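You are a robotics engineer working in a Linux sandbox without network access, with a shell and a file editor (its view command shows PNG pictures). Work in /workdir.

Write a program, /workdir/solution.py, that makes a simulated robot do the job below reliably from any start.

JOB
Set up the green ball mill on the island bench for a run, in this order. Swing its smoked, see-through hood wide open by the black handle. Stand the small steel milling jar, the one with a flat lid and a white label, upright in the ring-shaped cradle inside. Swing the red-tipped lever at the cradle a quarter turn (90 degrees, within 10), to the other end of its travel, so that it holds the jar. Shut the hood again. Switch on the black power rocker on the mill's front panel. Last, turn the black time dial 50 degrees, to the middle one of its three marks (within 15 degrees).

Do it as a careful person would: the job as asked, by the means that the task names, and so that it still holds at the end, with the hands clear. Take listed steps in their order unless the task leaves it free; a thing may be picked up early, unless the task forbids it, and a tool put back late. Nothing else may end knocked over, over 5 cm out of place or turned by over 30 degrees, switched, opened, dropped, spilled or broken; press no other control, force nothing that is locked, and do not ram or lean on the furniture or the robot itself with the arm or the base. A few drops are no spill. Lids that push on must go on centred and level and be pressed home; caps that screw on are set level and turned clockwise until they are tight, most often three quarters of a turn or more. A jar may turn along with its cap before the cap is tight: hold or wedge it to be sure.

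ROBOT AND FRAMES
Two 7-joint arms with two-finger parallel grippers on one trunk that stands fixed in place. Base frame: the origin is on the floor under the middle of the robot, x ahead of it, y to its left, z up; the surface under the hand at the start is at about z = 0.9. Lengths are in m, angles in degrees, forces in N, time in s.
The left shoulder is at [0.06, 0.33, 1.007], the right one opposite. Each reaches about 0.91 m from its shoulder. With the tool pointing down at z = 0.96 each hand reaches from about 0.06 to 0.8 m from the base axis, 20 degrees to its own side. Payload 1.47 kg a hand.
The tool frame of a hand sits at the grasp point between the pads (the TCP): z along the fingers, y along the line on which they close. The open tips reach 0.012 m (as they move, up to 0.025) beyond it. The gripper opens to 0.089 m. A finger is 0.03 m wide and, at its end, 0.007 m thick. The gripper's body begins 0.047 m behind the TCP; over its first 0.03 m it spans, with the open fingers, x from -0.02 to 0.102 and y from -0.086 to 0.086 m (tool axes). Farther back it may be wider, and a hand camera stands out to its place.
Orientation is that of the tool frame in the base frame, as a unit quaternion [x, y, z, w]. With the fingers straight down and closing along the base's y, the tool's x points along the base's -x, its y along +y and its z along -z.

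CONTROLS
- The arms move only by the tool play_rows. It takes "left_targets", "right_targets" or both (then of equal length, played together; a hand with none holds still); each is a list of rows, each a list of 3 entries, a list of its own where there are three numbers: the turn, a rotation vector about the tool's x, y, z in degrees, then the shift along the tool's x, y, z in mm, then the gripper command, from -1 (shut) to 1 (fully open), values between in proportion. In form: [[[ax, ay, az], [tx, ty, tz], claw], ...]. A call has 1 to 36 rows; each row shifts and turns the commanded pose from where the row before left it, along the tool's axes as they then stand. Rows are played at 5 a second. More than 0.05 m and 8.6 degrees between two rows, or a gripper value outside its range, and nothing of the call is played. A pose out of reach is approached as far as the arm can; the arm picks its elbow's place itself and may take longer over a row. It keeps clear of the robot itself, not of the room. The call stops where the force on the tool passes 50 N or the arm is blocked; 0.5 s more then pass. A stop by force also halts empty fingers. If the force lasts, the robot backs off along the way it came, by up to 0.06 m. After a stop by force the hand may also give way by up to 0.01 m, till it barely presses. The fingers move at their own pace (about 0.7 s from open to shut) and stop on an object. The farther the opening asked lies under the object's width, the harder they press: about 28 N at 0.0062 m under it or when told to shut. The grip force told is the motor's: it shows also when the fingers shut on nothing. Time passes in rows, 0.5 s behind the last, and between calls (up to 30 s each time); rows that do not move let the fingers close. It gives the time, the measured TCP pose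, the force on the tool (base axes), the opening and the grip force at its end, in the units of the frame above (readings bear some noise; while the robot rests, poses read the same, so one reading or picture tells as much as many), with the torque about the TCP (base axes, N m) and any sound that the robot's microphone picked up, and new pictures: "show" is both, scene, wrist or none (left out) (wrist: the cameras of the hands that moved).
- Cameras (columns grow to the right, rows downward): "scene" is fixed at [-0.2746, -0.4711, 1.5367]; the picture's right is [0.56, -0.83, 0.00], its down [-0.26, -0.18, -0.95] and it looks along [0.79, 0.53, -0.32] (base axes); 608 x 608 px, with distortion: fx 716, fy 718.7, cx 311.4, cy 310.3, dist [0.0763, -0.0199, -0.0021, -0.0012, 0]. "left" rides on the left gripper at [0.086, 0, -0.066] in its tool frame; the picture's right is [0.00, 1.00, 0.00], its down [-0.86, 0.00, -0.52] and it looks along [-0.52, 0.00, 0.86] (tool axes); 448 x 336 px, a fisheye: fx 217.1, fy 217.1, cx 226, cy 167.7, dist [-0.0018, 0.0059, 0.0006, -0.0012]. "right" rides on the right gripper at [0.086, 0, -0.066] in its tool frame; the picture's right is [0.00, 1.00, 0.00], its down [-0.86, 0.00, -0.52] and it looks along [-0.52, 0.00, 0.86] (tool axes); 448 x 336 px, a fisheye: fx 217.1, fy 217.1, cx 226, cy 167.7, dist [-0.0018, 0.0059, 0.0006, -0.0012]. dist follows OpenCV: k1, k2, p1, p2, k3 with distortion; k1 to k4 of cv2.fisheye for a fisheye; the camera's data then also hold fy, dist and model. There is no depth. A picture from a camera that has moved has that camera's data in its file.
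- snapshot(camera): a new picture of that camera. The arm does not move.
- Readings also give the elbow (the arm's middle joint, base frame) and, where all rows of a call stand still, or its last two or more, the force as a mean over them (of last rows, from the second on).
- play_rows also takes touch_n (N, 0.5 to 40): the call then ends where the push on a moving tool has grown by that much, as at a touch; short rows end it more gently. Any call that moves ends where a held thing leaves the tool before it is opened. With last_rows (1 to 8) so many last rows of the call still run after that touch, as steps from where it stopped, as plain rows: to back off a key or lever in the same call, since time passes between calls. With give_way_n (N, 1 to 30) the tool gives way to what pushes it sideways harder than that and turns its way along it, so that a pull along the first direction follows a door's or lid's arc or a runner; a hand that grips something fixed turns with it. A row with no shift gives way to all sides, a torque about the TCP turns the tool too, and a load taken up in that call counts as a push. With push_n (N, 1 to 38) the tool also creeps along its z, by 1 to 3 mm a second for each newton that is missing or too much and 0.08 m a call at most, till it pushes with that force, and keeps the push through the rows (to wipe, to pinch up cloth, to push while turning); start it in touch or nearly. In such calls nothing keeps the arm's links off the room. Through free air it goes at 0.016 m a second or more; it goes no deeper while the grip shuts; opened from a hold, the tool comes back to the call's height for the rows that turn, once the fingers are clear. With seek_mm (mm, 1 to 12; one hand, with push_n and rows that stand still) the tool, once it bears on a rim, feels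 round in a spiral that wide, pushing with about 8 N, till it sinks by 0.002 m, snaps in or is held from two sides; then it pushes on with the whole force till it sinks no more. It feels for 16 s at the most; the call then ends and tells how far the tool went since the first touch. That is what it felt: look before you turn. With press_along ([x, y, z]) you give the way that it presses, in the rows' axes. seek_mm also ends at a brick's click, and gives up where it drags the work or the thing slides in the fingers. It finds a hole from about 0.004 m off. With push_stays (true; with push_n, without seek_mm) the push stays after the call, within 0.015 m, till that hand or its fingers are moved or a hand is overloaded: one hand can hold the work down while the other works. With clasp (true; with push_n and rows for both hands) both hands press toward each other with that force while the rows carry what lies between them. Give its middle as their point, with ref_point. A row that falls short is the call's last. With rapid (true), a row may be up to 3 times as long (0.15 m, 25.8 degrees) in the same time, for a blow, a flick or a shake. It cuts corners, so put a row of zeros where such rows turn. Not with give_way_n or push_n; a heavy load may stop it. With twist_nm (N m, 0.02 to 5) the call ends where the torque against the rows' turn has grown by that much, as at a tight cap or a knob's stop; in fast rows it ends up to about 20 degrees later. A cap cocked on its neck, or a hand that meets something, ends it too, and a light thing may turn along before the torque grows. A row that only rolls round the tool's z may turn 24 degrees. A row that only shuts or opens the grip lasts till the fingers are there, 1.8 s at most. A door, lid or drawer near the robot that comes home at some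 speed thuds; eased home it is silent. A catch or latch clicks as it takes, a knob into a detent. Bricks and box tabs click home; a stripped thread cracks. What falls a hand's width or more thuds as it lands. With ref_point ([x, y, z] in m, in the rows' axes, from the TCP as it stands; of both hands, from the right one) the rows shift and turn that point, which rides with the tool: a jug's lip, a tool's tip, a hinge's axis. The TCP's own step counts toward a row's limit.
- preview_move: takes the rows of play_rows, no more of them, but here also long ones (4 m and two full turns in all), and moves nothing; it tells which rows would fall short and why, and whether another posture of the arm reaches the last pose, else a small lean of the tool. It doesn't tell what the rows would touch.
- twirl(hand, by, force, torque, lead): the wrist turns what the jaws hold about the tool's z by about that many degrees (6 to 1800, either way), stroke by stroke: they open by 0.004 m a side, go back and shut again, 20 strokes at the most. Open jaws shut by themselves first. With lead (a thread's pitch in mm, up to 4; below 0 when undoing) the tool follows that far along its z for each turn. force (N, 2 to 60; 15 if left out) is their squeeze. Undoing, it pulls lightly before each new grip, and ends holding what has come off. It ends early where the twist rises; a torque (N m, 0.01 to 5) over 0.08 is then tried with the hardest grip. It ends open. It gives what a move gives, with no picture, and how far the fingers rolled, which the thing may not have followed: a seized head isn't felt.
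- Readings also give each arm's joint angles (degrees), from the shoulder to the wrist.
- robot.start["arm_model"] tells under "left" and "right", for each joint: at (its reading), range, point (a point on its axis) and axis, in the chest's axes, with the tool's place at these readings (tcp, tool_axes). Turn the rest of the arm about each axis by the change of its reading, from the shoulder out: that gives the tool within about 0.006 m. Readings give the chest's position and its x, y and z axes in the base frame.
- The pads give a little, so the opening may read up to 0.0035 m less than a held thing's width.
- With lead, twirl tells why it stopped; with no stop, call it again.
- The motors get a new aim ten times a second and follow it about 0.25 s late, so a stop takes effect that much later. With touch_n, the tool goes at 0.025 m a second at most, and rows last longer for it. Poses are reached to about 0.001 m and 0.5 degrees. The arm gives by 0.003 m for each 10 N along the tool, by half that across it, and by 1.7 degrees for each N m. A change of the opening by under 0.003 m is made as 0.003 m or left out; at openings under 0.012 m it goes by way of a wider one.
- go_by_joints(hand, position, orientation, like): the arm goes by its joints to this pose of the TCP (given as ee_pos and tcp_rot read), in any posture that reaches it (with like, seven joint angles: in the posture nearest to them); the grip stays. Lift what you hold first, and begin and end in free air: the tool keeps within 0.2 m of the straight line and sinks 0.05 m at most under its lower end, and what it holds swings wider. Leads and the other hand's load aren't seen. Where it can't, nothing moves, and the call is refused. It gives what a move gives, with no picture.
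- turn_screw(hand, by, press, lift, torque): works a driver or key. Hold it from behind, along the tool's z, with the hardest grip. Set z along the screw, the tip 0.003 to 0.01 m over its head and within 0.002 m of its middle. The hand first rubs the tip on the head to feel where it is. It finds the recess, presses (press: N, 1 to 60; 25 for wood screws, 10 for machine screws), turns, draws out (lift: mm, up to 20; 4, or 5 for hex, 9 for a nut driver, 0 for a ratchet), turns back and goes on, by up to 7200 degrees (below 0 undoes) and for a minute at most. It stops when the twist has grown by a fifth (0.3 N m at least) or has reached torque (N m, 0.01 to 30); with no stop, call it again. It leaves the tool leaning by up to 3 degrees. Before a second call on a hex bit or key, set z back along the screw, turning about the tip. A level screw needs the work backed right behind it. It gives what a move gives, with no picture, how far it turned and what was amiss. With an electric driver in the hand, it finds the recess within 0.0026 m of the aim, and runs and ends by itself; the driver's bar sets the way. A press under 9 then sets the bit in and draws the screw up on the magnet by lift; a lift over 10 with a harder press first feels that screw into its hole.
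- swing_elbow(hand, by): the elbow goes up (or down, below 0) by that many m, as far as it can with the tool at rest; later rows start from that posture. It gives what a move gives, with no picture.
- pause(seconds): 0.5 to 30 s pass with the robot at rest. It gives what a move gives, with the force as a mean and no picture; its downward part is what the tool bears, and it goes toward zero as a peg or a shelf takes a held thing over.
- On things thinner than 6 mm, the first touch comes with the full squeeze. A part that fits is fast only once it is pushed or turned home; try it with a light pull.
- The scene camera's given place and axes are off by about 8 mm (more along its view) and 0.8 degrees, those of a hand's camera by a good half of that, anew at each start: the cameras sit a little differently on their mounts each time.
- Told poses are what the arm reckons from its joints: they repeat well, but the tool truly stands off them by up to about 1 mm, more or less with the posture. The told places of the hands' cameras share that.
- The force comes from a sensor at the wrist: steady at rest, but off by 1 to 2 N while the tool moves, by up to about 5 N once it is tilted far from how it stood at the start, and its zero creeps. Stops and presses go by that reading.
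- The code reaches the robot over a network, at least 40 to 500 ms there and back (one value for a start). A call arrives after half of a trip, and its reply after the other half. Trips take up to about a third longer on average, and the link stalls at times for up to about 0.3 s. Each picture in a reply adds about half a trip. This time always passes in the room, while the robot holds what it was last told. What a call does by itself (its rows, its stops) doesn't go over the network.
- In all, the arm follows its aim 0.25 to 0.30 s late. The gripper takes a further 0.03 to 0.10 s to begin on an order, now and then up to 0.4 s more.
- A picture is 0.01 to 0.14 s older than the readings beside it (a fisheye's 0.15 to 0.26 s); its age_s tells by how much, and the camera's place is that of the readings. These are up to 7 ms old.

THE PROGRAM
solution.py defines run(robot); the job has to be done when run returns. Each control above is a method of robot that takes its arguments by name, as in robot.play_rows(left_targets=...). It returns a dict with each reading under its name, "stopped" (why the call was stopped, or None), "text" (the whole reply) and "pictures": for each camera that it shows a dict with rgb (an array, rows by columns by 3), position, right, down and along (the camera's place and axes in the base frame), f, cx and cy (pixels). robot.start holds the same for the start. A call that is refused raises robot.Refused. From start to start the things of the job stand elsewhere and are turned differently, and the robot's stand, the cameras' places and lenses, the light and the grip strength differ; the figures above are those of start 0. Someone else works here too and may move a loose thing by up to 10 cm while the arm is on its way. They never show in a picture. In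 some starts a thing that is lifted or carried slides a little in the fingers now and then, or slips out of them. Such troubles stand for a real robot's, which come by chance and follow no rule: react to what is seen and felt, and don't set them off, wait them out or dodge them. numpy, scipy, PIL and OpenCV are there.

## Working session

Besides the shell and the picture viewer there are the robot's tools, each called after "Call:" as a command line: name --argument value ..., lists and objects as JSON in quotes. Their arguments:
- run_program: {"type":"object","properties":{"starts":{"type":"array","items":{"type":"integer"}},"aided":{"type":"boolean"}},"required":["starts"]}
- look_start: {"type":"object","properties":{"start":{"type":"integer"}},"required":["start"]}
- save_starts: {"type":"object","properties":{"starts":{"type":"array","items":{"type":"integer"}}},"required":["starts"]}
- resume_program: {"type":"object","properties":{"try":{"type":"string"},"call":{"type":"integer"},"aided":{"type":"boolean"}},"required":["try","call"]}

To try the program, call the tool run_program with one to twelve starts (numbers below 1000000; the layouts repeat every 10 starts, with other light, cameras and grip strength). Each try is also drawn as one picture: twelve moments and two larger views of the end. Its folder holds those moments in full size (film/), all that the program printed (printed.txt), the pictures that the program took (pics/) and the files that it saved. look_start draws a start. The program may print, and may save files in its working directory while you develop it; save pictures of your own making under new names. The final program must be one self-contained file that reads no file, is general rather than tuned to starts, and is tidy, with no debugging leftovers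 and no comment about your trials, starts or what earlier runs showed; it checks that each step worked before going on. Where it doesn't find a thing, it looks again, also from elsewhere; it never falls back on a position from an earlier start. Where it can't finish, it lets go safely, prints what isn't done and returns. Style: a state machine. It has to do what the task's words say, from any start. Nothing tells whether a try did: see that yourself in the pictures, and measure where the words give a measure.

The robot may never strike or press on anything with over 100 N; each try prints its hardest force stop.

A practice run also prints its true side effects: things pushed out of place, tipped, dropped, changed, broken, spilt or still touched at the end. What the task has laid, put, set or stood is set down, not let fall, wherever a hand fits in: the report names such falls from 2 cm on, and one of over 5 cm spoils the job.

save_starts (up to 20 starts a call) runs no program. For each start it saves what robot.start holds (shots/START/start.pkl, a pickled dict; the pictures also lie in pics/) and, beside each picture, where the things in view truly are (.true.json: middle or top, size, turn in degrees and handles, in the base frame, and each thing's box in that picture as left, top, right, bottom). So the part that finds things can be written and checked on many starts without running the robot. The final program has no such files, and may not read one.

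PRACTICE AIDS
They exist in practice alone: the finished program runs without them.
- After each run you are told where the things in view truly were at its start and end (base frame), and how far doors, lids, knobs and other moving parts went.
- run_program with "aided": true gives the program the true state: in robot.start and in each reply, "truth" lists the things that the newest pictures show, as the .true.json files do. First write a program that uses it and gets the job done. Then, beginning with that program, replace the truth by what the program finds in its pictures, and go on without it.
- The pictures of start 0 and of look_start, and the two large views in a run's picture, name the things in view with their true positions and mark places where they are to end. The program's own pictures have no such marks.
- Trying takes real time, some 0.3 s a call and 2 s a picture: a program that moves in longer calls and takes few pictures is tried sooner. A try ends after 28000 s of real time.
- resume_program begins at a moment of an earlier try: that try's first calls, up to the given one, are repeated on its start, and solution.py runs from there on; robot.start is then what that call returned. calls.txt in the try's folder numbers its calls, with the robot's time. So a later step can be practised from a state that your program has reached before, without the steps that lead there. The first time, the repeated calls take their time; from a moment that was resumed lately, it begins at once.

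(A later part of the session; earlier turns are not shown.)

```bash
cd /workdir && wc -l dev/core.py && sed -n 1,420p dev/core.py
```

```text
1234 dev/core.py
"""Set up the ball mill for a run: hood, jar, lever, hood, power rocker, time dial.

The hand cameras do all the looking. The mill is found by the edges of its front
panel, seen from several sides, which also tells how the camera sits on its mount.
From then on poses are in the mill's frame: the origin is the middle of the hood's
hinge, x runs from the front panel to the back, y to the left and z up.
Lengths are in m, angles in degrees, forces in N.
"""
from collections import Counter, namedtuple
from enum import Enum
from itertools import product

import cv2
import numpy as np
from scipy.ndimage import gaussian_filter1d
from scipy.optimize import least_squares
from scipy.spatial.transform import Rotation

# ---------------------------------------------------------------- geometry

X, Y, Z = np.eye(3)
Pose = namedtuple("Pose", "position axes")
Outline = namedtuple("Outline", "points tangents outward")
Jar = namedtuple("Jar", "middle axis")  # the axis runs from the foot to the lid
Grip = namedtuple("Grip", "pitch yaw opening")


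def vec(*values):
    return np.array(values, float)


def unit(v):
    return v / (np.linalg.norm(v, axis=-1, keepdims=True) + 1e-12)


def dot(a, b):
    return np.sum(a * b, axis=-1)


def ramp(value, low, high):
    return np.clip((value - low) / (high - low), 0, 1)


def rot(axis, angle):
    return Rotation.from_rotvec(axis * np.radians(angle)).as_matrix()


def turn_between(a, b):
    """Rotation vector in degrees that takes axes a to axes b, in the axes a."""
    return Rotation.from_matrix(a.T @ b).as_rotvec(degrees=True)


def aim(pitch, yaw=0.0, roll=0.0):
    """Tool axes with the fingers pitched down from +x; at roll 0 the camera is on top."""
    return rot(Z, yaw) @ rot(Y, pitch) @ np.column_stack([Z, -Y, X]) @ rot(Z, roll)


def backed(pose, distance, up=0.0):
    return Pose(pose.position - distance * pose.axes[:, 2] + up * Z, pose.axes)


def cut_up(way, step, turn):
    """The poses of a way, with more between them so that no step or turn is longer."""
    poses = way[:1]
    for start, end in zip(way, way[1:]):
        shift, twist = end.position - start.position, turn_between(start.axes, end.axes)
        count = max(1, int(np.ceil(max(np.linalg.norm(shift) / step, np.linalg.norm(twist) / turn))))
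        poses += [Pose(start.position + share * shift, start.axes @ rot(twist, share))
                  for share in np.arange(1, count + 1) / count]
    return poses


def in_frame(frame, pose):
    """A pose of the base frame as seen from frame = (x, y, z, yaw)."""
    axes = rot(Z, frame[3])
    return Pose((pose.position - frame[:3]) @ axes, axes.T @ pose.axes)


def grid(*ranges):
    return np.stack(np.meshgrid(*ranges, indexing="ij"), -1).reshape(-1, len(ranges))


def circle(middle, radius, a, b, count):
    angles = np.linspace(0, 2 * np.pi, count, endpoint=False)[:, None]
    radial = np.cos(angles) * a + np.sin(angles) * b
    return Outline(middle + radius * radial, np.cos(angles) * b - np.sin(angles) * a, radial)


def segment(start, end, outward, count):
    points = np.linspace(start, end, count + 2)[1:-1]
    return Outline(points, np.tile(unit(end - start), (count, 1)), np.tile(outward, (count, 1)))


def joined(outlines):
    return Outline(*map(np.concatenate, zip(*outlines)))


def picked(outline, which):
    return Outline(*(part[which] for part in outline))


# ---------------------------------------------------------------- the things' build

BENCH_HEIGHT = 0.9  # base frame, roughly
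BENCH_Z, DECK_Z = -0.14, -0.01
BENCH_EDGE_X, MILL_FOOT_X, DECK_FRONT_X, MILL_HALF_WIDTH = -0.42, -0.293, -0.225, 0.21

PANEL_SLOPE = 31.1
PANEL_MIDDLE = vec(-0.263, 0, -0.062)
PANEL_RIGHT, PANEL_UP, PANEL_OUT = -Y, rot(Y, PANEL_SLOPE) @ Z, rot(Y, PANEL_SLOPE) @ -X

HANDLE = vec(-0.25, 0, 0.06)
HANDLE_WIDTHS = (0.006, 0.014)  # what the jaws read on it
HOOD_OPEN = 80.0

CRADLE = vec(-0.122, 0, 0.004)  # middle of its floor
CRADLE_DEPTH, CRADLE_RADIUS, CRADLE_WALL = 0.030, 0.023, 0.008
LEVER_PIVOT = vec(-0.122, -0.05, 0.071)
LEVER_SET = 90.0

DIAL_RIGHT, DIAL_HEIGHT, DIAL_WIDTHS, DIAL_TURN = 0.11, 0.022, (0.018, 0.028), 50.0
ROCKER_RIGHT, ROCKER_ON_UP, ROCKER_HEIGHT = -0.10, 0.016, 0.011

PAINT_TINT = vec(-0.081, 0.095, -0.014)  # of the mill's green against the bench, in log red, green and blue

JAR_HEIGHT, JAR_RADIUS, JAR_WIDTHS = 0.058, 0.021, (0.034, 0.062)
JAR_SEAM = 0.0095  # along the axis, from the middle
JAR_PARTS = ((-0.028, 0.0135, 0.019), (0.0135, 0.0285, 0.021))  # body and lid as they show: from, to, radius

# Boxes (low corner, high corner) that the hand stays out of while the hood is open.
KEEP_OUT = np.array([
    [(-1.000, -1.000, -1.000), (1.000, 1.000, BENCH_Z)],   # bench
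    [(-0.275, 0.085, -0.072), (-0.250, 0.115, -0.035)],    # rocker
    [(-0.290, -0.185, -0.075), (-0.250, -0.095, -0.038)],  # dial and start button
    [(-0.153, -0.031, -0.010), (-0.030, 0.031, 0.035)],    # cradle
    [(-0.186, -0.060, -0.010), (-0.108, -0.040, 0.079)],   # lever
    [(-0.018, -0.175, -0.010), (0.100, 0.175, 0.100)],     # open hood
    [(-0.042, -0.175, 0.100), (0.100, 0.175, 0.260)],
    [(-0.242, 0.340, -0.140), (0.100, 0.700, -0.050)],     # press on the left: base,
    [(-0.190, 0.385, -0.140), (0.100, 0.700, 0.400)],      # frame,
    [(-0.278, 0.425, -0.130), (-0.240, 0.590, -0.055)],    # valve and gauge,
    [(-0.140, 0.340, -0.050), (0.100, 0.380, 0.090)],      # and the pump's slanting rod
    [(-0.220, 0.345, 0.060), (-0.130, 0.375, 0.170)],
    [(-0.295, 0.345, 0.130), (-0.200, 0.375, 0.235)],
    [(-0.300, -0.700, -0.140), (0.100, -0.360, 0.200)],    # balance on the right
])

FULL_OPENING = 0.089
FINGER_HALF_WIDTH = 0.015


def on_panel(right, up, out):
    return (PANEL_MIDDLE + np.multiply.outer(right, PANEL_RIGHT)
            + np.multiply.outer(up, PANEL_UP) + np.multiply.outer(out, PANEL_OUT))


def panel_rectangle(half_width, bottom, top, out, sign, counts):
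    """A rectangle on the panel; 'outward' points to its brighter side."""
    corners = [on_panel(r * half_width, u, out) for r, u in ((-1, bottom), (1, bottom), (1, top), (-1, top))]
    normals = (-PANEL_UP, PANEL_RIGHT, PANEL_UP, -PANEL_RIGHT)
    return joined(segment(corners[i], corners[(i + 1) % 4], sign * normals[i], counts[i % 2]) for i in range(4))


PANEL_EDGES = joined([panel_rectangle(0.0598, -0.0112, 0.0147, 0.0041, -1, (20, 6)),    # display
                      panel_rectangle(0.2002, -0.0515, 0.0551, 0.0016, 1, (36, 12))])   # dark face


def tip_reach(opening):
    """How far the finger tips stand out beyond the grasp point."""
    return 0.025 - 0.013 * (opening / FULL_OPENING) ** 3


def hand_points(opening):
    """Points all over the gripper, in the tool frame."""
    tip = tip_reach(opening)
    fingers = [(x, side * (opening / 2 + bulge), tip - back)
               for x in (-FINGER_HALF_WIDTH, FINGER_HALF_WIDTH) for side in (-1, 1)
               for back, bulge in ((0, 0.007), (0.015, 0.010), (0.03, 0.016), (0.045, 0.026), (0.06, 0.036))]
    body = grid((-0.02, 0.02), np.linspace(-1, 1, 7) * (opening / 2 + 0.04), (-0.047, -0.077, -0.11))
    camera = grid((0.05, 0.08, 0.115), (-0.03, 0, 0.03), (-0.047, -0.075, -0.10))
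    back = grid((-0.058,), (-0.03, 0, 0.03), (-0.075, -0.115))
    wrist = [circle(-behind * Z, 0.05, X, Y, 8).points for behind in (0.15, 0.19, 0.23)]
    return np.vstack([fingers, body, camera, back, *wrist])


def room_at(points):
    """How far each point is from the bench, the mill and its neighbours."""
    x, y, z = points.T
    mill = np.max([(points - PANEL_MIDDLE) @ PANEL_OUT - 0.003, np.abs(y) - MILL_HALF_WIDTH,
                   z - DECK_Z, MILL_FOOT_X - x], axis=0)
    boxes = np.maximum(KEEP_OUT[:, 0] - points[:, None], points[:, None] - KEEP_OUT[:, 1]).max(-1)
    return np.minimum(mill, boxes.min(-1))


def room_for_hand(way, opening):
    """The least room that the hand has on its way through these poses."""
    points = hand_points(opening)
    return min(room_at(pose.position + points @ pose.axes.T).min() for pose in cut_up(way, 0.02, 12))


def over_deck(point):
    return (point[..., 0] > DECK_FRONT_X) & (np.abs(point[..., 1]) < MILL_HALF_WIDTH)


def support_under(point):
    """The height of the cradle's rim, the deck or the bench, whichever lies under the point."""
    on_rim = np.linalg.norm(point[..., :2] - CRADLE[:2], axis=-1) < CRADLE_RADIUS + CRADLE_WALL
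    return np.where(on_rim, CRADLE[2] + CRADLE_DEPTH, np.where(over_deck(point), DECK_Z, BENCH_Z))


# ---------------------------------------------------------------- pictures

class View:
    """One fisheye picture of a hand camera, with the place it was taken from."""

    def __init__(self, picture, tool, opening):
        self.rgb = np.asarray(picture["rgb"], np.float32)
        self.log = cv2.GaussianBlur(np.log(self.rgb + 8), (0, 0), 0.9)
        self.focal = vec(picture["f"], picture.get("fy", picture["f"]))
        self.centre = vec(picture["cx"], picture["cy"])
        self.distortion = np.r_[picture["dist"][3::-1], 1.0]
        axes = np.column_stack([picture["right"], picture["down"], picture["along"]])
        self.told = Pose(vec(*picture["position"]), Rotation.from_matrix(axes).as_matrix())
        self.tool, self.opening = tool, opening

    def place(self, frame, mount):
        """Express the view in a frame; mount is the camera's shift and turn (radians) on the hand."""
        position, axes = self.told
        camera = Pose(position + axes @ mount[:3], axes @ Rotation.from_rotvec(mount[3:]).as_matrix())
        self.eye, self.axes = in_frame(frame, camera)
        self.hand = in_frame(frame, self.tool)
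        return self

    def project(self, points):
        local = (points - self.eye) @ self.axes
        across = np.hypot(local[..., 0], local[..., 1]) + 1e-12
        angle = np.arctan2(across, local[..., 2])
        scale = angle * np.polyval(self.distortion, angle * angle) / across
        return local[..., :2] * scale[..., None] * self.focal + self.centre

    def sees(self, points):
        """Which points lie in the picture and not behind the gripper."""
        pixels = self.project(points)
        seen = (np.all((pixels > 4) & (pixels < vec(*self.rgb.shape[1::-1]) - 5), axis=-1)
                & (np.linalg.norm((pixels - self.centre) / self.focal, axis=-1) < 1.02))
        eye = (self.eye - self.hand.position) @ self.hand.axes
        rays = (points - self.eye) @ self.hand.axes
        for face in (FINGER_HALF_WIDTH + 0.002, 0, -FINGER_HALF_WIDTH):
            share = (face - eye[0]) / np.minimum(rays[..., 0], -1e-9)
            aside = np.abs(eye[1] + share * rays[..., 1]) - self.opening / 2
            behind = tip_reach(self.opening) + 0.003 - eye[2] - share * rays[..., 2]
            finger = (behind > 0) & (aside > -0.002) & (aside < 0.009 + 0.55 * behind)
            seen &= ~((share < 1) & (finger | (eye[2] + share * rays[..., 2] < -0.04)))
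        return seen

    @staticmethod
    def read(image, pixels):
        flat = pixels.reshape(-1, 2).astype(np.float32)
        padded = np.pad(flat, ((0, -len(flat) % 1024), (0, 0))).reshape(-1, 1024, 2)
        values = cv2.remap(image, padded, None, cv2.INTER_LINEAR, borderMode=cv2.BORDER_REPLICATE)
        return values.reshape(-1, 3)[:len(flat)].reshape(pixels.shape[:-1] + (3,))

    def colour(self, points):
        """Logarithm of red, green and blue where the points show."""
        return self.read(self.log, self.project(points))

    def brightness(self, points):
        return self.colour(points).mean(-1)

    def edges(self, outline, reach, brighter_outside):
        """Look across an outline for the nearest strong edges, up to reach pixels away.

        Gives their pixels, the directions of search, and where an edge was found.
        """
        pixels = self.project(outline.points)
        along = unit(self.project(outline.points + 1e-4 * outline.tangents) - pixels)
        normal = along[:, ::-1] * (-1, 1)
        normal *= np.sign(dot(normal, self.project(outline.points + 1e-4 * outline.outward) - pixels))[:, None]
        steps = np.arange(-reach - 1, reach + 1.01, 0.25)
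        track = pixels[:, None] + normal[:, None] * steps[:, None]
        profile = np.mean([self.read(self.rgb, track + k * along[:, None]) for k in (-1, 0, 1)], axis=0)
        slope = 4 * gaussian_filter1d(profile, 3, axis=1, order=1, mode="nearest")
        strength = slope.mean(-1) if brighter_outside else np.sqrt(np.mean(slope ** 2, axis=-1))
        best = 4 + (strength * np.exp(-0.5 * (steps / reach) ** 2))[:, 4:-4].argmax(1)
        rows = np.arange(len(best))
        best += np.stack([strength[rows, best + k] for k in range(-3, 4)]).argmax(0) - 3
        before, peak, after = (strength[rows, best + k] for k in (-1, 0, 1))
        shift = steps[best] + 0.125 * (before - after) / np.minimum(before - 2 * peak + after, -1e-6)
        found = (peak >= before) & (peak >= after) & (peak > 0.8 + 0.015 * profile.mean((1, 2)))
        return pixels + normal * shift[:, None], normal, found & self.sees(outline.points)


# ---------------------------------------------------------------- seeing the mill

def search_mill(view):
    """Rough frame of the mill from one picture, and how well the panel matches (0 to 1)."""
    view.place(np.zeros(4), np.zeros(6))
    sparse = picked(PANEL_EDGES, slice(None, None, 2))
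    origins = grid(np.arange(0.55, 0.95, 0.006), np.arange(-0.4, 0.35, 0.006), [BENCH_HEIGHT - BENCH_Z])
    best = (0.0, None)
    for yaw in np.arange(-24, 25, 3):
        axes = rot(Z, yaw)
        display = origins + axes @ PANEL_MIDDLE
        contrast = view.brightness(display) - view.brightness(display - axes @ PANEL_UP * 0.03)
        likely = origins[(contrast > 0.3) & view.sees(display)]
        if len(likely):
            points, step = likely[:, None] + sparse.points @ axes.T, 0.006 * sparse.outward @ axes.T
            rise = view.brightness(points + step) - view.brightness(points - step)
            scores = (np.tanh(rise / 0.4) * view.sees(points)).mean(1)
            if scores.max() > best[0]:
                best = (scores.max(), np.r_[likely[scores.argmax()], yaw])
    return best[1], best[0]


def fit_panel(views, frame, mount, frame_known=False):
    """Adjust the mill's frame and the camera's mount till the panel's edges fit all views.

    Gives both, and the share of the edges that agree in the worst view.
    """
    expected = np.r_[frame if frame_known else (*frame[:2], BENCH_HEIGHT - BENCH_Z, frame[3]), np.zeros(7)]
    spread = np.r_[(1e-4, 1e-4, 1e-4, 0.01) if frame_known else (0.1, 0.1, 0.004, 20),
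                   0.004, 0.004, 0.008, 0.012, 0.012, 0.012, 1.0]
    values = np.r_[frame, mount, 0.0]

    def misses(trial, sightings):
        return [(dot(view.place(trial[:4], trial[4:10]).project(PANEL_EDGES.points) - pixels, normal)
                 - trial[10])[found] for view, (pixels, normal, found) in zip(views, sightings)]

    for reach in (14, 8, 4, 2, 2):
        sightings = [view.place(values[:4], values[4:10]).edges(PANEL_EDGES, reach, True) for view in views]
        scale = reach / 4

        def residuals(trial):
            miss = np.concatenate(misses(trial, sightings))
            return np.r_[miss / (1 + (miss / scale) ** 2) ** 0.375, (trial - expected) / spread]

        values = least_squares(residuals, values, x_scale=np.minimum(spread, 1)).x
    shares = [np.sum(np.abs(miss) < 1) / max(view.sees(PANEL_EDGES.points).sum(), 60)
              for view, miss in zip(views, misses(values, sightings))]
    return values[:4], values[4:10], min(shares)


def hood_angle(view):
    """The hood's angle by its black handle, or None if the handle doesn't show."""
    angles = np.arange(-4, HOOD_OPEN + 4, 0.25)
    bar = HANDLE + np.outer(np.linspace(-0.03, 0.03, 13), Y)
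    points = np.array([bar @ rot(Y, angle).T for angle in angles])
    beside = 0.0075 * unit(np.cross(points - view.eye, Y))
    inside = np.mean([view.brightness(points + k * beside) for k in (-0.3, 0, 0.3)], axis=0)
    darker = np.minimum(view.brightness(points + beside), view.brightness(points - beside)) - inside
    scores = (np.tanh(darker / 0.25) * view.sees(points)).mean(1)
    return angles[scores.argmax()] if scores.max() > 0.2 else None


def lever_angle(view):
    """The lever's angle by its red tip, or None if no red shows."""
    angles = np.arange(-30, 121, 1.0)
    arm = np.outer(np.linspace(0.040, 0.054, 8), -X)
    colour = view.colour(np.array([LEVER_PIVOT + arm @ rot(Z, -angle).T for angle in angles]))
    red = ramp(colour[..., 0] - colour[..., 1], 0.3, 0.6).mean(1)
    return np.average(angles, weights=red) if red.sum() > 8 else None


def empty_cradle(view):
    """The middle of the cradle's floor, or None unless its open ring is seen."""
    middle = CRADLE.copy()
    for reach in (6, 3, 2):
        ring = circle(middle + CRADLE_DEPTH * Z, CRADLE_RADIUS, X, Y, 48)
        pixels, normal, found = view.edges(ring, reach, True)
        if found.sum() < 24:
            return None
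        fit = least_squares(lambda s: dot(view.project(ring.points + (*s, 0)) - pixels, normal)[found],
                            np.zeros(2), loss="soft_l1", f_scale=0.5, x_scale=0.001)
        middle[:2] += fit.x
    return middle if np.sum(np.abs(fit.fun) < 1.2) > 28 else None


def display_lit(view):
    """Whether there is writing on the display, as there is while the power is on."""
    spots = grid(np.linspace(-0.05, 0.05, 80), np.linspace(-0.006, 0.010, 14))
    values = view.brightness(on_panel(spots[:, 0], spots[:, 1], 0.004))
    return np.mean(values < np.percentile(values, 75) - 0.25) > 0.04


def pointer_angle(view):
    """The angle of the dial's white line, clockwise from the middle mark, or None."""
    steps = np.arange(-0.0115, 0.0116, 0.0004)
    right, up = np.meshgrid(steps, steps)
    values = view.brightness(on_panel(DIAL_RIGHT + right, up, DIAL_HEIGHT))
    on_knob = np.hypot(right, up) < 0.0115
    dark, bright = np.median(values[on_knob]), values[np.hypot(right, up) < 0.008].max()
    if bright - dark < 0.4:
        return None
    labels = cv2.connectedComponents((on_knob & (values > (dark + bright) / 2)).astype(np.uint8))[1]
    line = np.column_stack([right.ravel(), up.ravel()])[(labels == labels[values == bright][0]).ravel()]
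    direction = np.linalg.eigh(np.cov(line.T))[1][:, 1]
    return np.degrees(np.arctan2(*direction * np.sign(direction @ line.mean(0))))


def bench_colour(views):
    """The bench's usual colour in front of the mill, as this camera renders it."""
    spots = grid(np.linspace(BENCH_EDGE_X + 0.02, MILL_FOOT_X - 0.04, 8), np.linspace(-0.2, 0.3, 40), [BENCH_Z])
    return np.median(np.vstack([view.colour(spots)[view.sees(spots)] for view in views]), axis=0)


# ---------------------------------------------------------------- seeing the jar

def hits_jar(jar, eye, points):
    """Whether the sight lines through the points meet the jar."""
    rays, start = unit(points - eye), eye - jar.middle
    rate = rays @ jar.axis
    rate = np.where(np.abs(rate) < 1e-6, 1e-6, rate)
    flat_rays, flat_start = rays - np.outer(rate, jar.axis), start - (start @ jar.axis) * jar.axis
    nearest = -(flat_rays @ flat_start) / (dot(flat_rays, flat_rays) + 1e-12)
    hit = np.zeros(len(points), bool)
    for low, high, radius in JAR_PARTS:
        ends = (vec(low, high)[:, None] - start @ jar.axis) / rate
        closest = flat_start + np.clip(nearest, ends.min(0), ends.max(0))[:, None] * flat_rays
        hit |= np.linalg.norm(closest, axis=1) < radius
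    return hit
```

```bash
cd /workdir && sed -n 420,850p dev/core.py
```

```text
    return hit


def jar_outline(jar, eye):
    """The jar's silhouette as seen from the eye."""
    offset = eye - jar.middle
    side = unit(np.cross(jar.axis, offset))
    front = np.cross(side, jar.axis)
    pieces = []
    for low, high, radius in JAR_PARTS:
        ends = jar.middle + low * jar.axis, jar.middle + high * jar.axis
        pieces += [circle(end, radius, side, front, 36) for end in ends]
        lean = radius / (offset @ front + 1e-9)
        for sign in (-1, 1) if lean < 1 else ():
            radial = lean * front + sign * np.sqrt(1 - lean ** 2) * side
            pieces.append(segment(ends[0] + radius * radial, ends[1] + radius * radial, radial,
                                  int((high - low) / 0.004)))
    points, tangents, _ = joined(pieces)
    across = unit(np.cross(tangents, points - eye))
    left, right = (hits_jar(jar, eye, points + sign * 2e-4 * across) for sign in (1, -1))
    return picked(Outline(points, tangents, np.where(left[:, None], -across, across)), left != right)


def steel_look(colour, bench):
    """Whether a colour may be steel's, which mirrors the mill's paint; how green it is, and how bright."""
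    relative = colour - bench
    level = relative.mean(-1)
    tint = relative - level[..., None]
    green = tint @ PAINT_TINT / (PAINT_TINT @ PAINT_TINT)
    other_tint = np.linalg.norm(tint - green.clip(0, 1)[..., None] * PAINT_TINT, axis=-1)
    return ramp(other_tint, 0.17, 0.09) * ramp(level, -1.45, -1.1), green, level


def grey_top(view, middles, axis, bench):
    """Whether the top of a jar at these places would be grey, as steel is where it mirrors the ceiling."""
    spots = (JAR_HEIGHT / 2 * Z + circle(0, 0.012, X, Y, 5).points if stands(axis)
             else (JAR_RADIUS - 0.002) * Z + np.outer(np.linspace(-0.02, 0.02, 5), axis))
    steel, green, _ = steel_look(view.colour(middles[..., None, :] + spots), bench)
    return (steel * ramp(green, 0.75, 0.4)).mean(-1)


def face_contrast(view, middles):
    """Points round the top face of standing jars, and whether an even face ends at each."""
    tops, rim = middles[:, None] + JAR_HEIGHT / 2 * Z, circle(0, 1, X, Y, 16).points
    inside, outside = (view.colour(tops + radius * rim) for radius in (0.015, 0.025))
    even = ramp(np.linalg.norm(inside - view.colour(tops), axis=-1), 0.2, 0.08)
    return tops + 0.025 * rim, even * ramp(np.linalg.norm(outside - inside, axis=-1), 0.04, 0.2)


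def silhouette_contrast(view, middles, axis, bench):
    """Points round the silhouette of lying jars, and whether steel ends at each."""
    sight = unit(middles - view.eye)[:, None]
    side = unit(np.cross(axis, sight))
    depth, lengthwise = np.cross(side, axis), np.cross(sight, side)
    lengthwise *= np.sign(lengthwise @ axis)[..., None]
    squash = dot(depth, lengthwise)[..., None]
    angles = np.linspace(0, np.pi, 9)[:, None]
    points, outward = [], []
    for sign in (-1, 1):
        rim = np.cos(angles) * side + sign * np.sign(squash) * np.sin(angles) * depth
        points += [sign * JAR_HEIGHT / 2 * axis + JAR_RADIUS * rim,
                   np.outer((-0.015, 0, 0.015), axis) + sign * JAR_RADIUS * side]
        outward += [unit(np.cos(angles) * np.abs(squash) * side + sign * np.sin(angles) * lengthwise),
                    np.repeat(sign * side, 3, axis=1)]
    points, outward = middles[:, None] + np.concatenate(points, 1), np.concatenate(outward, 1)
    inside, outside = (steel_look(view.colour(points + k * outward), bench) for k in (-0.0035, 0.0035))
    return points, inside[0] * np.max([1 - outside[0], ramp(outside[1] - inside[1], 0.25, 0.6),
                                       ramp(outside[2] - inside[2], 0.03, 0.16)], axis=0)


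def match_jar(views, middles, axis, bench):
    """How well a jar along this axis matches at each of many places."""
    match = in_sight = 0
    for view in views:
        points, contrast = (face_contrast(view, middles) if stands(axis)
                            else silhouette_contrast(view, middles, axis, bench))
        seen = view.sees(points) & ~behind_mill(view.eye, points)
        match += (contrast * seen).mean(1) * grey_top(view, middles, axis, bench)
        in_sight += seen.mean(1)
    return match / (in_sight + 0.3)


def behind_mill(eye, points):
    """Whether the mill's body lies between the eye and the points."""
    normals = np.array([PANEL_OUT, Y, -Y, Z, X])
    limits = vec(PANEL_MIDDLE @ PANEL_OUT, MILL_HALF_WIDTH, MILL_HALF_WIDTH, DECK_Z - 0.003, 0.02)
    rates = (points - eye) @ normals.T + 1e-12
    crossings = (limits - normals @ eye) / rates
    return np.where(rates < 0, crossings, 0).max(-1) < np.where(rates > 0, crossings, 1).min(-1).clip(max=1)


def stands(axis):
    """Whether a jar with this axis stands, on its foot or on its lid."""
    return abs(axis[2]) > 0.7


def rise(axis):
    """How high a resting jar's middle is above what bears it."""
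    return JAR_HEIGHT / 2 if stands(axis) else JAR_RADIUS


def likely_places(views, bench):
    """Free places that the last view shows, and where no view rules out a jar by its colour."""
    places = grid(np.arange(BENCH_EDGE_X, -0.02, 0.004), np.arange(-0.30, 0.55, 0.004), [0.0])
    places[:, 2] = support_under(places)
    if any(empty_cradle(view) is not None for view in views):
        places = places[places[:, 2] <= DECK_Z]
    cores = places + 0.025 * Z
    likely = room_at(cores) > 0.012
    for view in views:
        shown = view.sees(cores) & ~behind_mill(view.eye, cores)
        grey = np.maximum(*(grey_top(view, places + rise(axis) * Z, axis, bench) for axis in (X, Z)))
        likely &= np.where(shown, grey > 0.4, view is not views[-1])
    return places[likely]


def search_jar(views, bench):
    """Rough poses of a jar at the few places that match best, standing and lying."""
    places, found = likely_places(views, bench), []
    for axes in ([Z], [rot(Z, heading) @ X for heading in range(0, 180, 20)]) if len(places) else ():
        middles = places + rise(axes[0]) * Z
        scores = np.array([match_jar(views, middles, axis, bench) for axis in axes])
        for _ in range(6):
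            axis, place = np.unravel_index(scores.argmax(), scores.shape)
            if scores[axis, place] > 0.3:
                found.append(Jar(middles[place], axes[axis]))
            scores[:, np.linalg.norm(places - places[place], axis=1) < 0.03] = 0
    return found


def even_top(view, jar):
    """Whether the top of a standing jar shows as one even face."""
    face = np.vstack([circle(jar.middle + JAR_HEIGHT / 2 * Z, radius, X, Y, 12).points
                      for radius in (0.005, 0.010, 0.015)])
    return ramp(view.brightness(face).std(), 0.08, 0.04)


def seam_depth(view, jar):
    """How much darker than its borders the seam under the lid shows on a lying jar."""
    side = unit(np.cross(jar.axis, view.eye - jar.middle))
    arc = circle(jar.middle, JAR_RADIUS, side, np.cross(side, jar.axis), 32).points[4:13]
    values = view.brightness(arc[:, None] + np.outer(JAR_SEAM + np.linspace(-0.011, 0.011, 45), jar.axis))
    darker = np.minimum(values[:, :-14], values[:, 14:]) - values[:, 7:-7]
    return np.percentile(darker, 25, axis=0).max()


def square_to_seam(views, jar):
    """A lying jar turned a little, so that its seam shows best."""
    turned = [Jar(jar.middle, rot(Z, angle) @ jar.axis) for angle in range(-30, 31, 3)]
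    return max(turned, key=lambda trial: sum(seam_depth(view, trial) for view in views))


def likeness(view, jar, edge_share, bench):
    """How much (0 to 1) what shows there is like the jar, given the share of its silhouette that agrees."""
    if stands(jar.axis):
        shape = edge_share * even_top(view, jar)
    else:
        shape = 0.6 * edge_share + 0.4 * ramp(seam_depth(view, jar), 0.02, 0.14)
    return shape * ramp(grey_top(view, jar.middle, jar.axis, bench), 0.1, 0.6)


def fit_jar(views, jar, bench, freedom=(0.02, 0.02, 1e-4)):
    """Shift the jar, and turn a lying one, till its silhouette fits the views.

    Gives the jar and its likeness in each view.
    """
    start = jar = jar if stands(jar.axis) else square_to_seam(views, jar)
    values, spread = np.zeros(4), np.r_[freedom, 1.5]

    def moved(points, by):
        return (points - start.middle) @ rot(Z, by[3]).T + start.middle + by[:3]

    for reach in (0.006, 0.004, 0.002, 0.002):
        sightings = []
        for view in views:
            outline = jar_outline(jar, view.eye)
            outline = picked(outline, view.sees(outline.points) & ~behind_mill(view.eye, outline.points))
            size = np.linalg.norm(jar.middle - view.eye) / view.focal[0]
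            if len(outline.points) >= 12:
                at_start = (outline.points - jar.middle) @ rot(Z, values[3]) + start.middle
                sightings.append((view, at_start, size, outline, *view.edges(outline, max(reach / size, 2), False)))

        def misses(trial):
            return [dot(view.project(moved(points, trial)) - pixels, normal) * size / 0.001
                    for view, points, size, _, pixels, normal, _ in sightings]

        def residuals(trial):
            miss = np.concatenate([[]] + [m[s[-1]] for m, s in zip(misses(trial), sightings)])
            return np.r_[miss / (1 + (miss / (300 * reach)) ** 2) ** 0.375, trial / spread]

        values = least_squares(residuals, values, x_scale=(0.001, 0.001, 0.001, 1)).x
        jar = Jar(start.middle + values[:3], rot(Z, values[3]) @ start.axis)
    shares = dict.fromkeys(views, 0.0)
    for miss, (view, _, size, outline, _, _, found) in zip(misses(values), sightings):
        steel = steel_look(view.colour(outline.points - 0.0035 * outline.outward), bench)[0]
        agrees = found * steel * ramp(np.abs(miss) / max(1, 800 * size), 2.2, 0.7)
        shares[view] = likeness(view, jar, agrees.mean(), bench)
    return jar, list(shares.values())


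def spot_jar(views, bench):
    """The jar that best explains the views, or None unless each of them bears it out."""
    fits = [fit_jar(views, Jar(jar.middle, sign * jar.axis), bench)
            for jar in search_jar(views, bench) for sign in (1, -1)]
    jar, shares = max(fits, key=lambda fit: np.mean(fit[1]) + 0.05 * fit[0].axis[2], default=(None, [0]))
    return jar if shares[-1] > 0.5 and min(shares) > 0.3 else None


def jar_in_cradle(view, cradle, bench):
    seated = Jar(cradle + JAR_HEIGHT / 2 * Z, Z)
    jar, (share,) = fit_jar([view], seated, bench)
    return share > 0.55 and np.linalg.norm(jar.middle - seated.middle) < 0.007


# ---------------------------------------------------------------- arms

class Setback(Exception):
    """A step did not go as it should."""


class Arm:
    """One arm with its gripper and camera. Poses are in the frame that it is given."""

    def __init__(self, robot, side):
        self.robot, self.side, self.reading = robot, side, robot.start
        self.frame, self.mount = np.zeros(4), np.zeros(6)
        self.opening = self.width

    def told(self, name):
        return self.reading[f"{self.side}_{name}"]

    @property
    def base_pose(self):
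        return Pose(vec(*self.told("ee_pos")), Rotation.from_quat(self.told("tcp_rot")).as_matrix())

    @property
    def pose(self):
        return in_frame(self.frame, self.base_pose)

    @property
    def width(self):
        return self.told("width")

    def holds(self, widths):
        return self.opening == 0 and widths[0] < self.width < widths[1]

    def rows(self, poses):
        """The rows that lead from the first pose through the others, and one that stands still."""
        claw = float(np.clip(2 * self.opening / FULL_OPENING - 1, -1, 1))
        rows = [[turn_between(a.axes, b.axes).tolist(), (1000 * (b.position - a.position) @ a.axes).tolist(), claw]
                for a, b in zip(poses, poses[1:])]
        return {f"{self.side}_targets": rows + [[[0, 0, 0], [0, 0, 0], claw]]}

    def reaches(self, *way):
        poses = cut_up([self.pose, *way], step=0.2, turn=46)
        return "fall short" not in self.robot.preview_move(**self.rows(poses))["text"]

    def move(self, *way, opening=None, step=0.04, turn=8.0, touch=None, since=None):
        """Go through the poses. With touch, end where the push grows by that much, and tell if it did.

        A loaded hand stands off its commanded pose; 'since' then names the pose last commanded.
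        """
        self.opening = self.opening if opening is None else opening
        poses = cut_up([since or self.pose, *way], step, turn)
        for first in range(0, len(poses) - 1, 35):
            part = poses[first:first + 36]
            self.reading = self.robot.play_rows(**self.rows(part), **({"touch_n": touch} if touch else {}))
            if self.reading["stopped"] and touch:
                return True
            if self.reading["stopped"]:
                raise Setback(self.reading["stopped"])
            if (np.linalg.norm(self.pose.position - part[-1].position) > 0.015
                    or np.linalg.norm(turn_between(self.pose.axes, part[-1].axes)) > 7):
                raise Setback(f"the {self.side} arm fell short of its pose")
        return False

    def grip(self, opening):
        self.opening = opening
        self.reading = self.robot.play_rows(**self.rows([]))

    def let_go(self):
        """Open the fingers a little if they hold something, and draw back."""
        if self.holds((0.004, FULL_OPENING)):
            self.grip(self.width + 0.016)
        self.move(backed(self.pose, 0.05), step=0.015)

    def look(self):
        picture = self.robot.snapshot(camera=self.side)["pictures"][self.side]
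        return View(picture, self.base_pose, self.width).place(self.frame, self.mount)

    def turn_to(self, goal):
        """Turn in place to these axes; a wide roll goes the way that unwinds the wrist."""
        model = self.robot.start["arm_model"][self.side]
        unwinding = -np.sign(self.told("joint angles")[6] * np.dot(model["axis"][6], model["tool_axes"][2]))
        position, axes = self.pose
        roll = np.degrees(np.arctan2(goal[:, 0] @ axes[:, 1], goal[:, 0] @ axes[:, 0]))
        if abs(roll) > 90 and np.sign(roll) != unwinding:
            roll += 360 * unwinding
        self.move(Pose(position, axes @ rot(Z, roll / 2)), Pose(position, goal))


# ---------------------------------------------------------------- poses of the work

def handle_grip(angle, open_pitch):
    """The hand on the handle at this angle of the hood: one finger above the bar, one below."""
    axes = aim(20 + (open_pitch - 20) * angle / HOOD_OPEN, 0, -90) @ rot(Y, -12)
    return backed(Pose(rot(Y, angle) @ (HANDLE - 0.005 * Y), axes), 0.012)


def lever_push(angle):
    """The shut fingers with their tips against the lever's red end, at this angle of the lever."""
    pitch, axes = 25, aim(25, 45)
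    swing = rot(Z, -angle)
    way = swing @ Y
    lead = 0.007 * abs(way @ axes[:, 1]) + 0.009 * np.tan(np.radians(pitch)) * abs(way @ unit(X + Y))
    lower_edge = LEVER_PIVOT + swing @ vec(-0.05, -0.0075, -0.0045) - lead * way
    return Pose(lower_edge - axes @ vec(-FINGER_HALF_WIDTH, 0, tip_reach(0)), axes)


def rocker_push(out):
    """The shut fingers with their upper edge over the rocker's 'I' half, this far out of the panel."""
    axes = aim(45)
    return Pose(on_panel(ROCKER_RIGHT, ROCKER_ON_UP, out) - axes @ vec(FINGER_HALF_WIDTH, 0, tip_reach(0)), axes)


def dial_grip(roll):
    return Pose(on_panel(DIAL_RIGHT, 0, DIAL_HEIGHT + 0.009), aim(PANEL_SLOPE, 0, roll))


RAISED = {"left": vec(0.24, 0.46, 1.33), "right": vec(0.26, -0.36, 1.33)}  # these four in the base frame
RIGHT_ASIDE = Pose(vec(0.28, -0.48, 1.31), aim(65, -10))
LEFT_AHEAD = Pose(vec(0.27, 0.08, 1.30), aim(60, -15))
FIRST_LOOKS = [Pose(vec(0.32, -0.12, 1.22), aim(45, yaw)) for yaw in (0, 30, -30)] + [
    Pose(vec(0.34, -0.05, 1.33), aim(55))]

SURVEY_LOOKS = [Pose(vec(-0.35, 0.00, 0.06), aim(42)),
                Pose(vec(-0.36, 0.12, 0.02), aim(18, -15, 25)),
                Pose(vec(-0.34, 0.04, 0.09), aim(45, 30, -20)),
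                backed(handle_grip(0, 20), 0.07)]
DECK_LOOKS = [Pose(vec(-0.185, 0.0, 0.135), aim(42, 20)),
              Pose(vec(-0.250, 0.0, 0.110), aim(35, 10))]
JAR_LOOKS = [Pose(vec(-0.32, 0.00, 0.10), aim(48, 15)),
             Pose(vec(-0.34, 0.19, 0.05), aim(45, 35)),
             Pose(vec(-0.37, 0.29, 0.02), aim(40, 45)),
             Pose(vec(-0.26, 0.13, 0.13), aim(45, 20)),
             Pose(vec(-0.31, -0.12, 0.12), aim(50, -15))]
DIAL_LOOKS = [Pose(on_panel(0.07, 0.02, 0.10), aim(35, -10)), backed(dial_grip(0), 0.045)]
HIGH_IN_FRONT = Pose(vec(-0.31, 0.0, 0.17), aim(45, 10))
LOW_IN_FRONT = Pose(vec(-0.36, 0.16, 0.0), aim(50, 20))
BESIDE_OPEN_HOOD = Pose(vec(-0.17, 0.0, 0.28), aim(30, 0, -70))


# ---------------------------------------------------------------- ways of handling the jar

DECK_SPOT = vec(-0.16, 0.13, DECK_Z)  # a bare place beside the cradle
CARRY_HEIGHT = 0.05  # of the jar's middle above what lies under it
SEATING_YAW = 75  # the fingers then pass beside the lever's hub


def jar_grip(jar, pitch, yaw):
    """The hand on the jar's near end; on a standing one high enough for the fingers to clear the cradle's rim."""
    if stands(jar.axis):
        point = jar.middle + (JAR_HEIGHT / 2 - 0.008) * Z
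    else:
        point = jar.middle + 0.003 * Z - 0.012 * (jar.axis @ rot(Z, yaw) @ X) * jar.axis
    return backed(Pose(point, aim(pitch, yaw)), 0.014)


def way_to_jar(jar, pitch, yaw):
    pose = jar_grip(jar, pitch, yaw)
    return [backed(pose, 0.05, up=0.02), backed(pose, 0.03), pose]


def in_hand(jar, pose):
    """The jar as seen from the tool frame."""
    return Jar((jar.middle - pose.position) @ pose.axes, jar.axis @ pose.axes)


def carrying(held, middle, axes):
    """The hand's pose that puts a held jar's middle there."""
    return Pose(middle - axes @ held.middle, axes)


def way_to_deck(jar, held, grip):
    """The way of a held jar to just above the deck's bare spot. It keeps low, and far from the bench's edge."""
    (x, y, _), low, high = jar.middle, BENCH_Z + CARRY_HEIGHT, DECK_Z + CARRY_HEIGHT
    if over_deck(jar.middle):
        height = high if y > 0.05 else LEVER_PIVOT[2] + CARRY_HEIGHT
        stations = [(x, y, height, grip.yaw), (*DECK_SPOT[:2], height, 45)]
    else:
        lane, corner = MILL_FOOT_X - 0.042, MILL_HALF_WIDTH + 0.05
        stations = [(x, y, low, grip.yaw), (lane, y, low, grip.yaw), (lane, corner, low, 25),
                    (MILL_FOOT_X, corner, low, 30), (MILL_FOOT_X, corner, high, 30)]
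    return [carrying(held, vec(*place), aim(grip.pitch, yaw))
            for *place, yaw in stations + [(*DECK_SPOT[:2], high, 45)]]


def way_round(held, pitch, yaw, roll):
    """The way of a held jar above the deck's bare spot as the hand takes up this pitch, yaw and roll."""
    return [carrying(held, DECK_SPOT + CARRY_HEIGHT * Z, aim(pitch, yaw, share * roll))
            for share in np.linspace(0, 1, 5 if roll else 1)]


def on_deck(held, axes):
    return carrying(held, DECK_SPOT + rise(axes @ held.axis) * Z, axes)


def ranked_grips(jar, pitches, least_room):
    """The grips on the jar that leave the hand this much room, each with its cost, the best first."""
    if stands(jar.axis):
        yaws = np.arange(-35, 96, 5)
    else:
        yaws = (np.degrees(np.arctan2(jar.axis[1], jar.axis[0])) + 60) % 90 + vec(-60, 30)
    ranked = []
    for pitch, yaw in product(pitches, yaws):
        width = JAR_HEIGHT if abs(jar.axis @ rot(Z, yaw) @ Y) > 0.7 else 2 * JAR_RADIUS
        way, options = way_to_jar(jar, pitch, yaw), []
        for spare in (0.036, 0.024, 0.015):
            grip = Grip(pitch, yaw, min(width + spare, FULL_OPENING))
            room = room_for_hand(way, grip.opening)
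            if room > least_room:
                cost = abs(pitch - 60) + 0.1 * abs(yaw - 40) - 200 * spare + 5e4 * max(0.025 - room, 0) ** 2
                options.append((cost, grip))
        if options and room_for_hand(way_to_deck(jar, in_hand(jar, way[-1]), grip), width) > least_room:
            ranked.append(min(options))
    return sorted(ranked)


def work_left(axis):
    """Roughly how often a jar with this axis must yet be put down before it stands on its foot.
```

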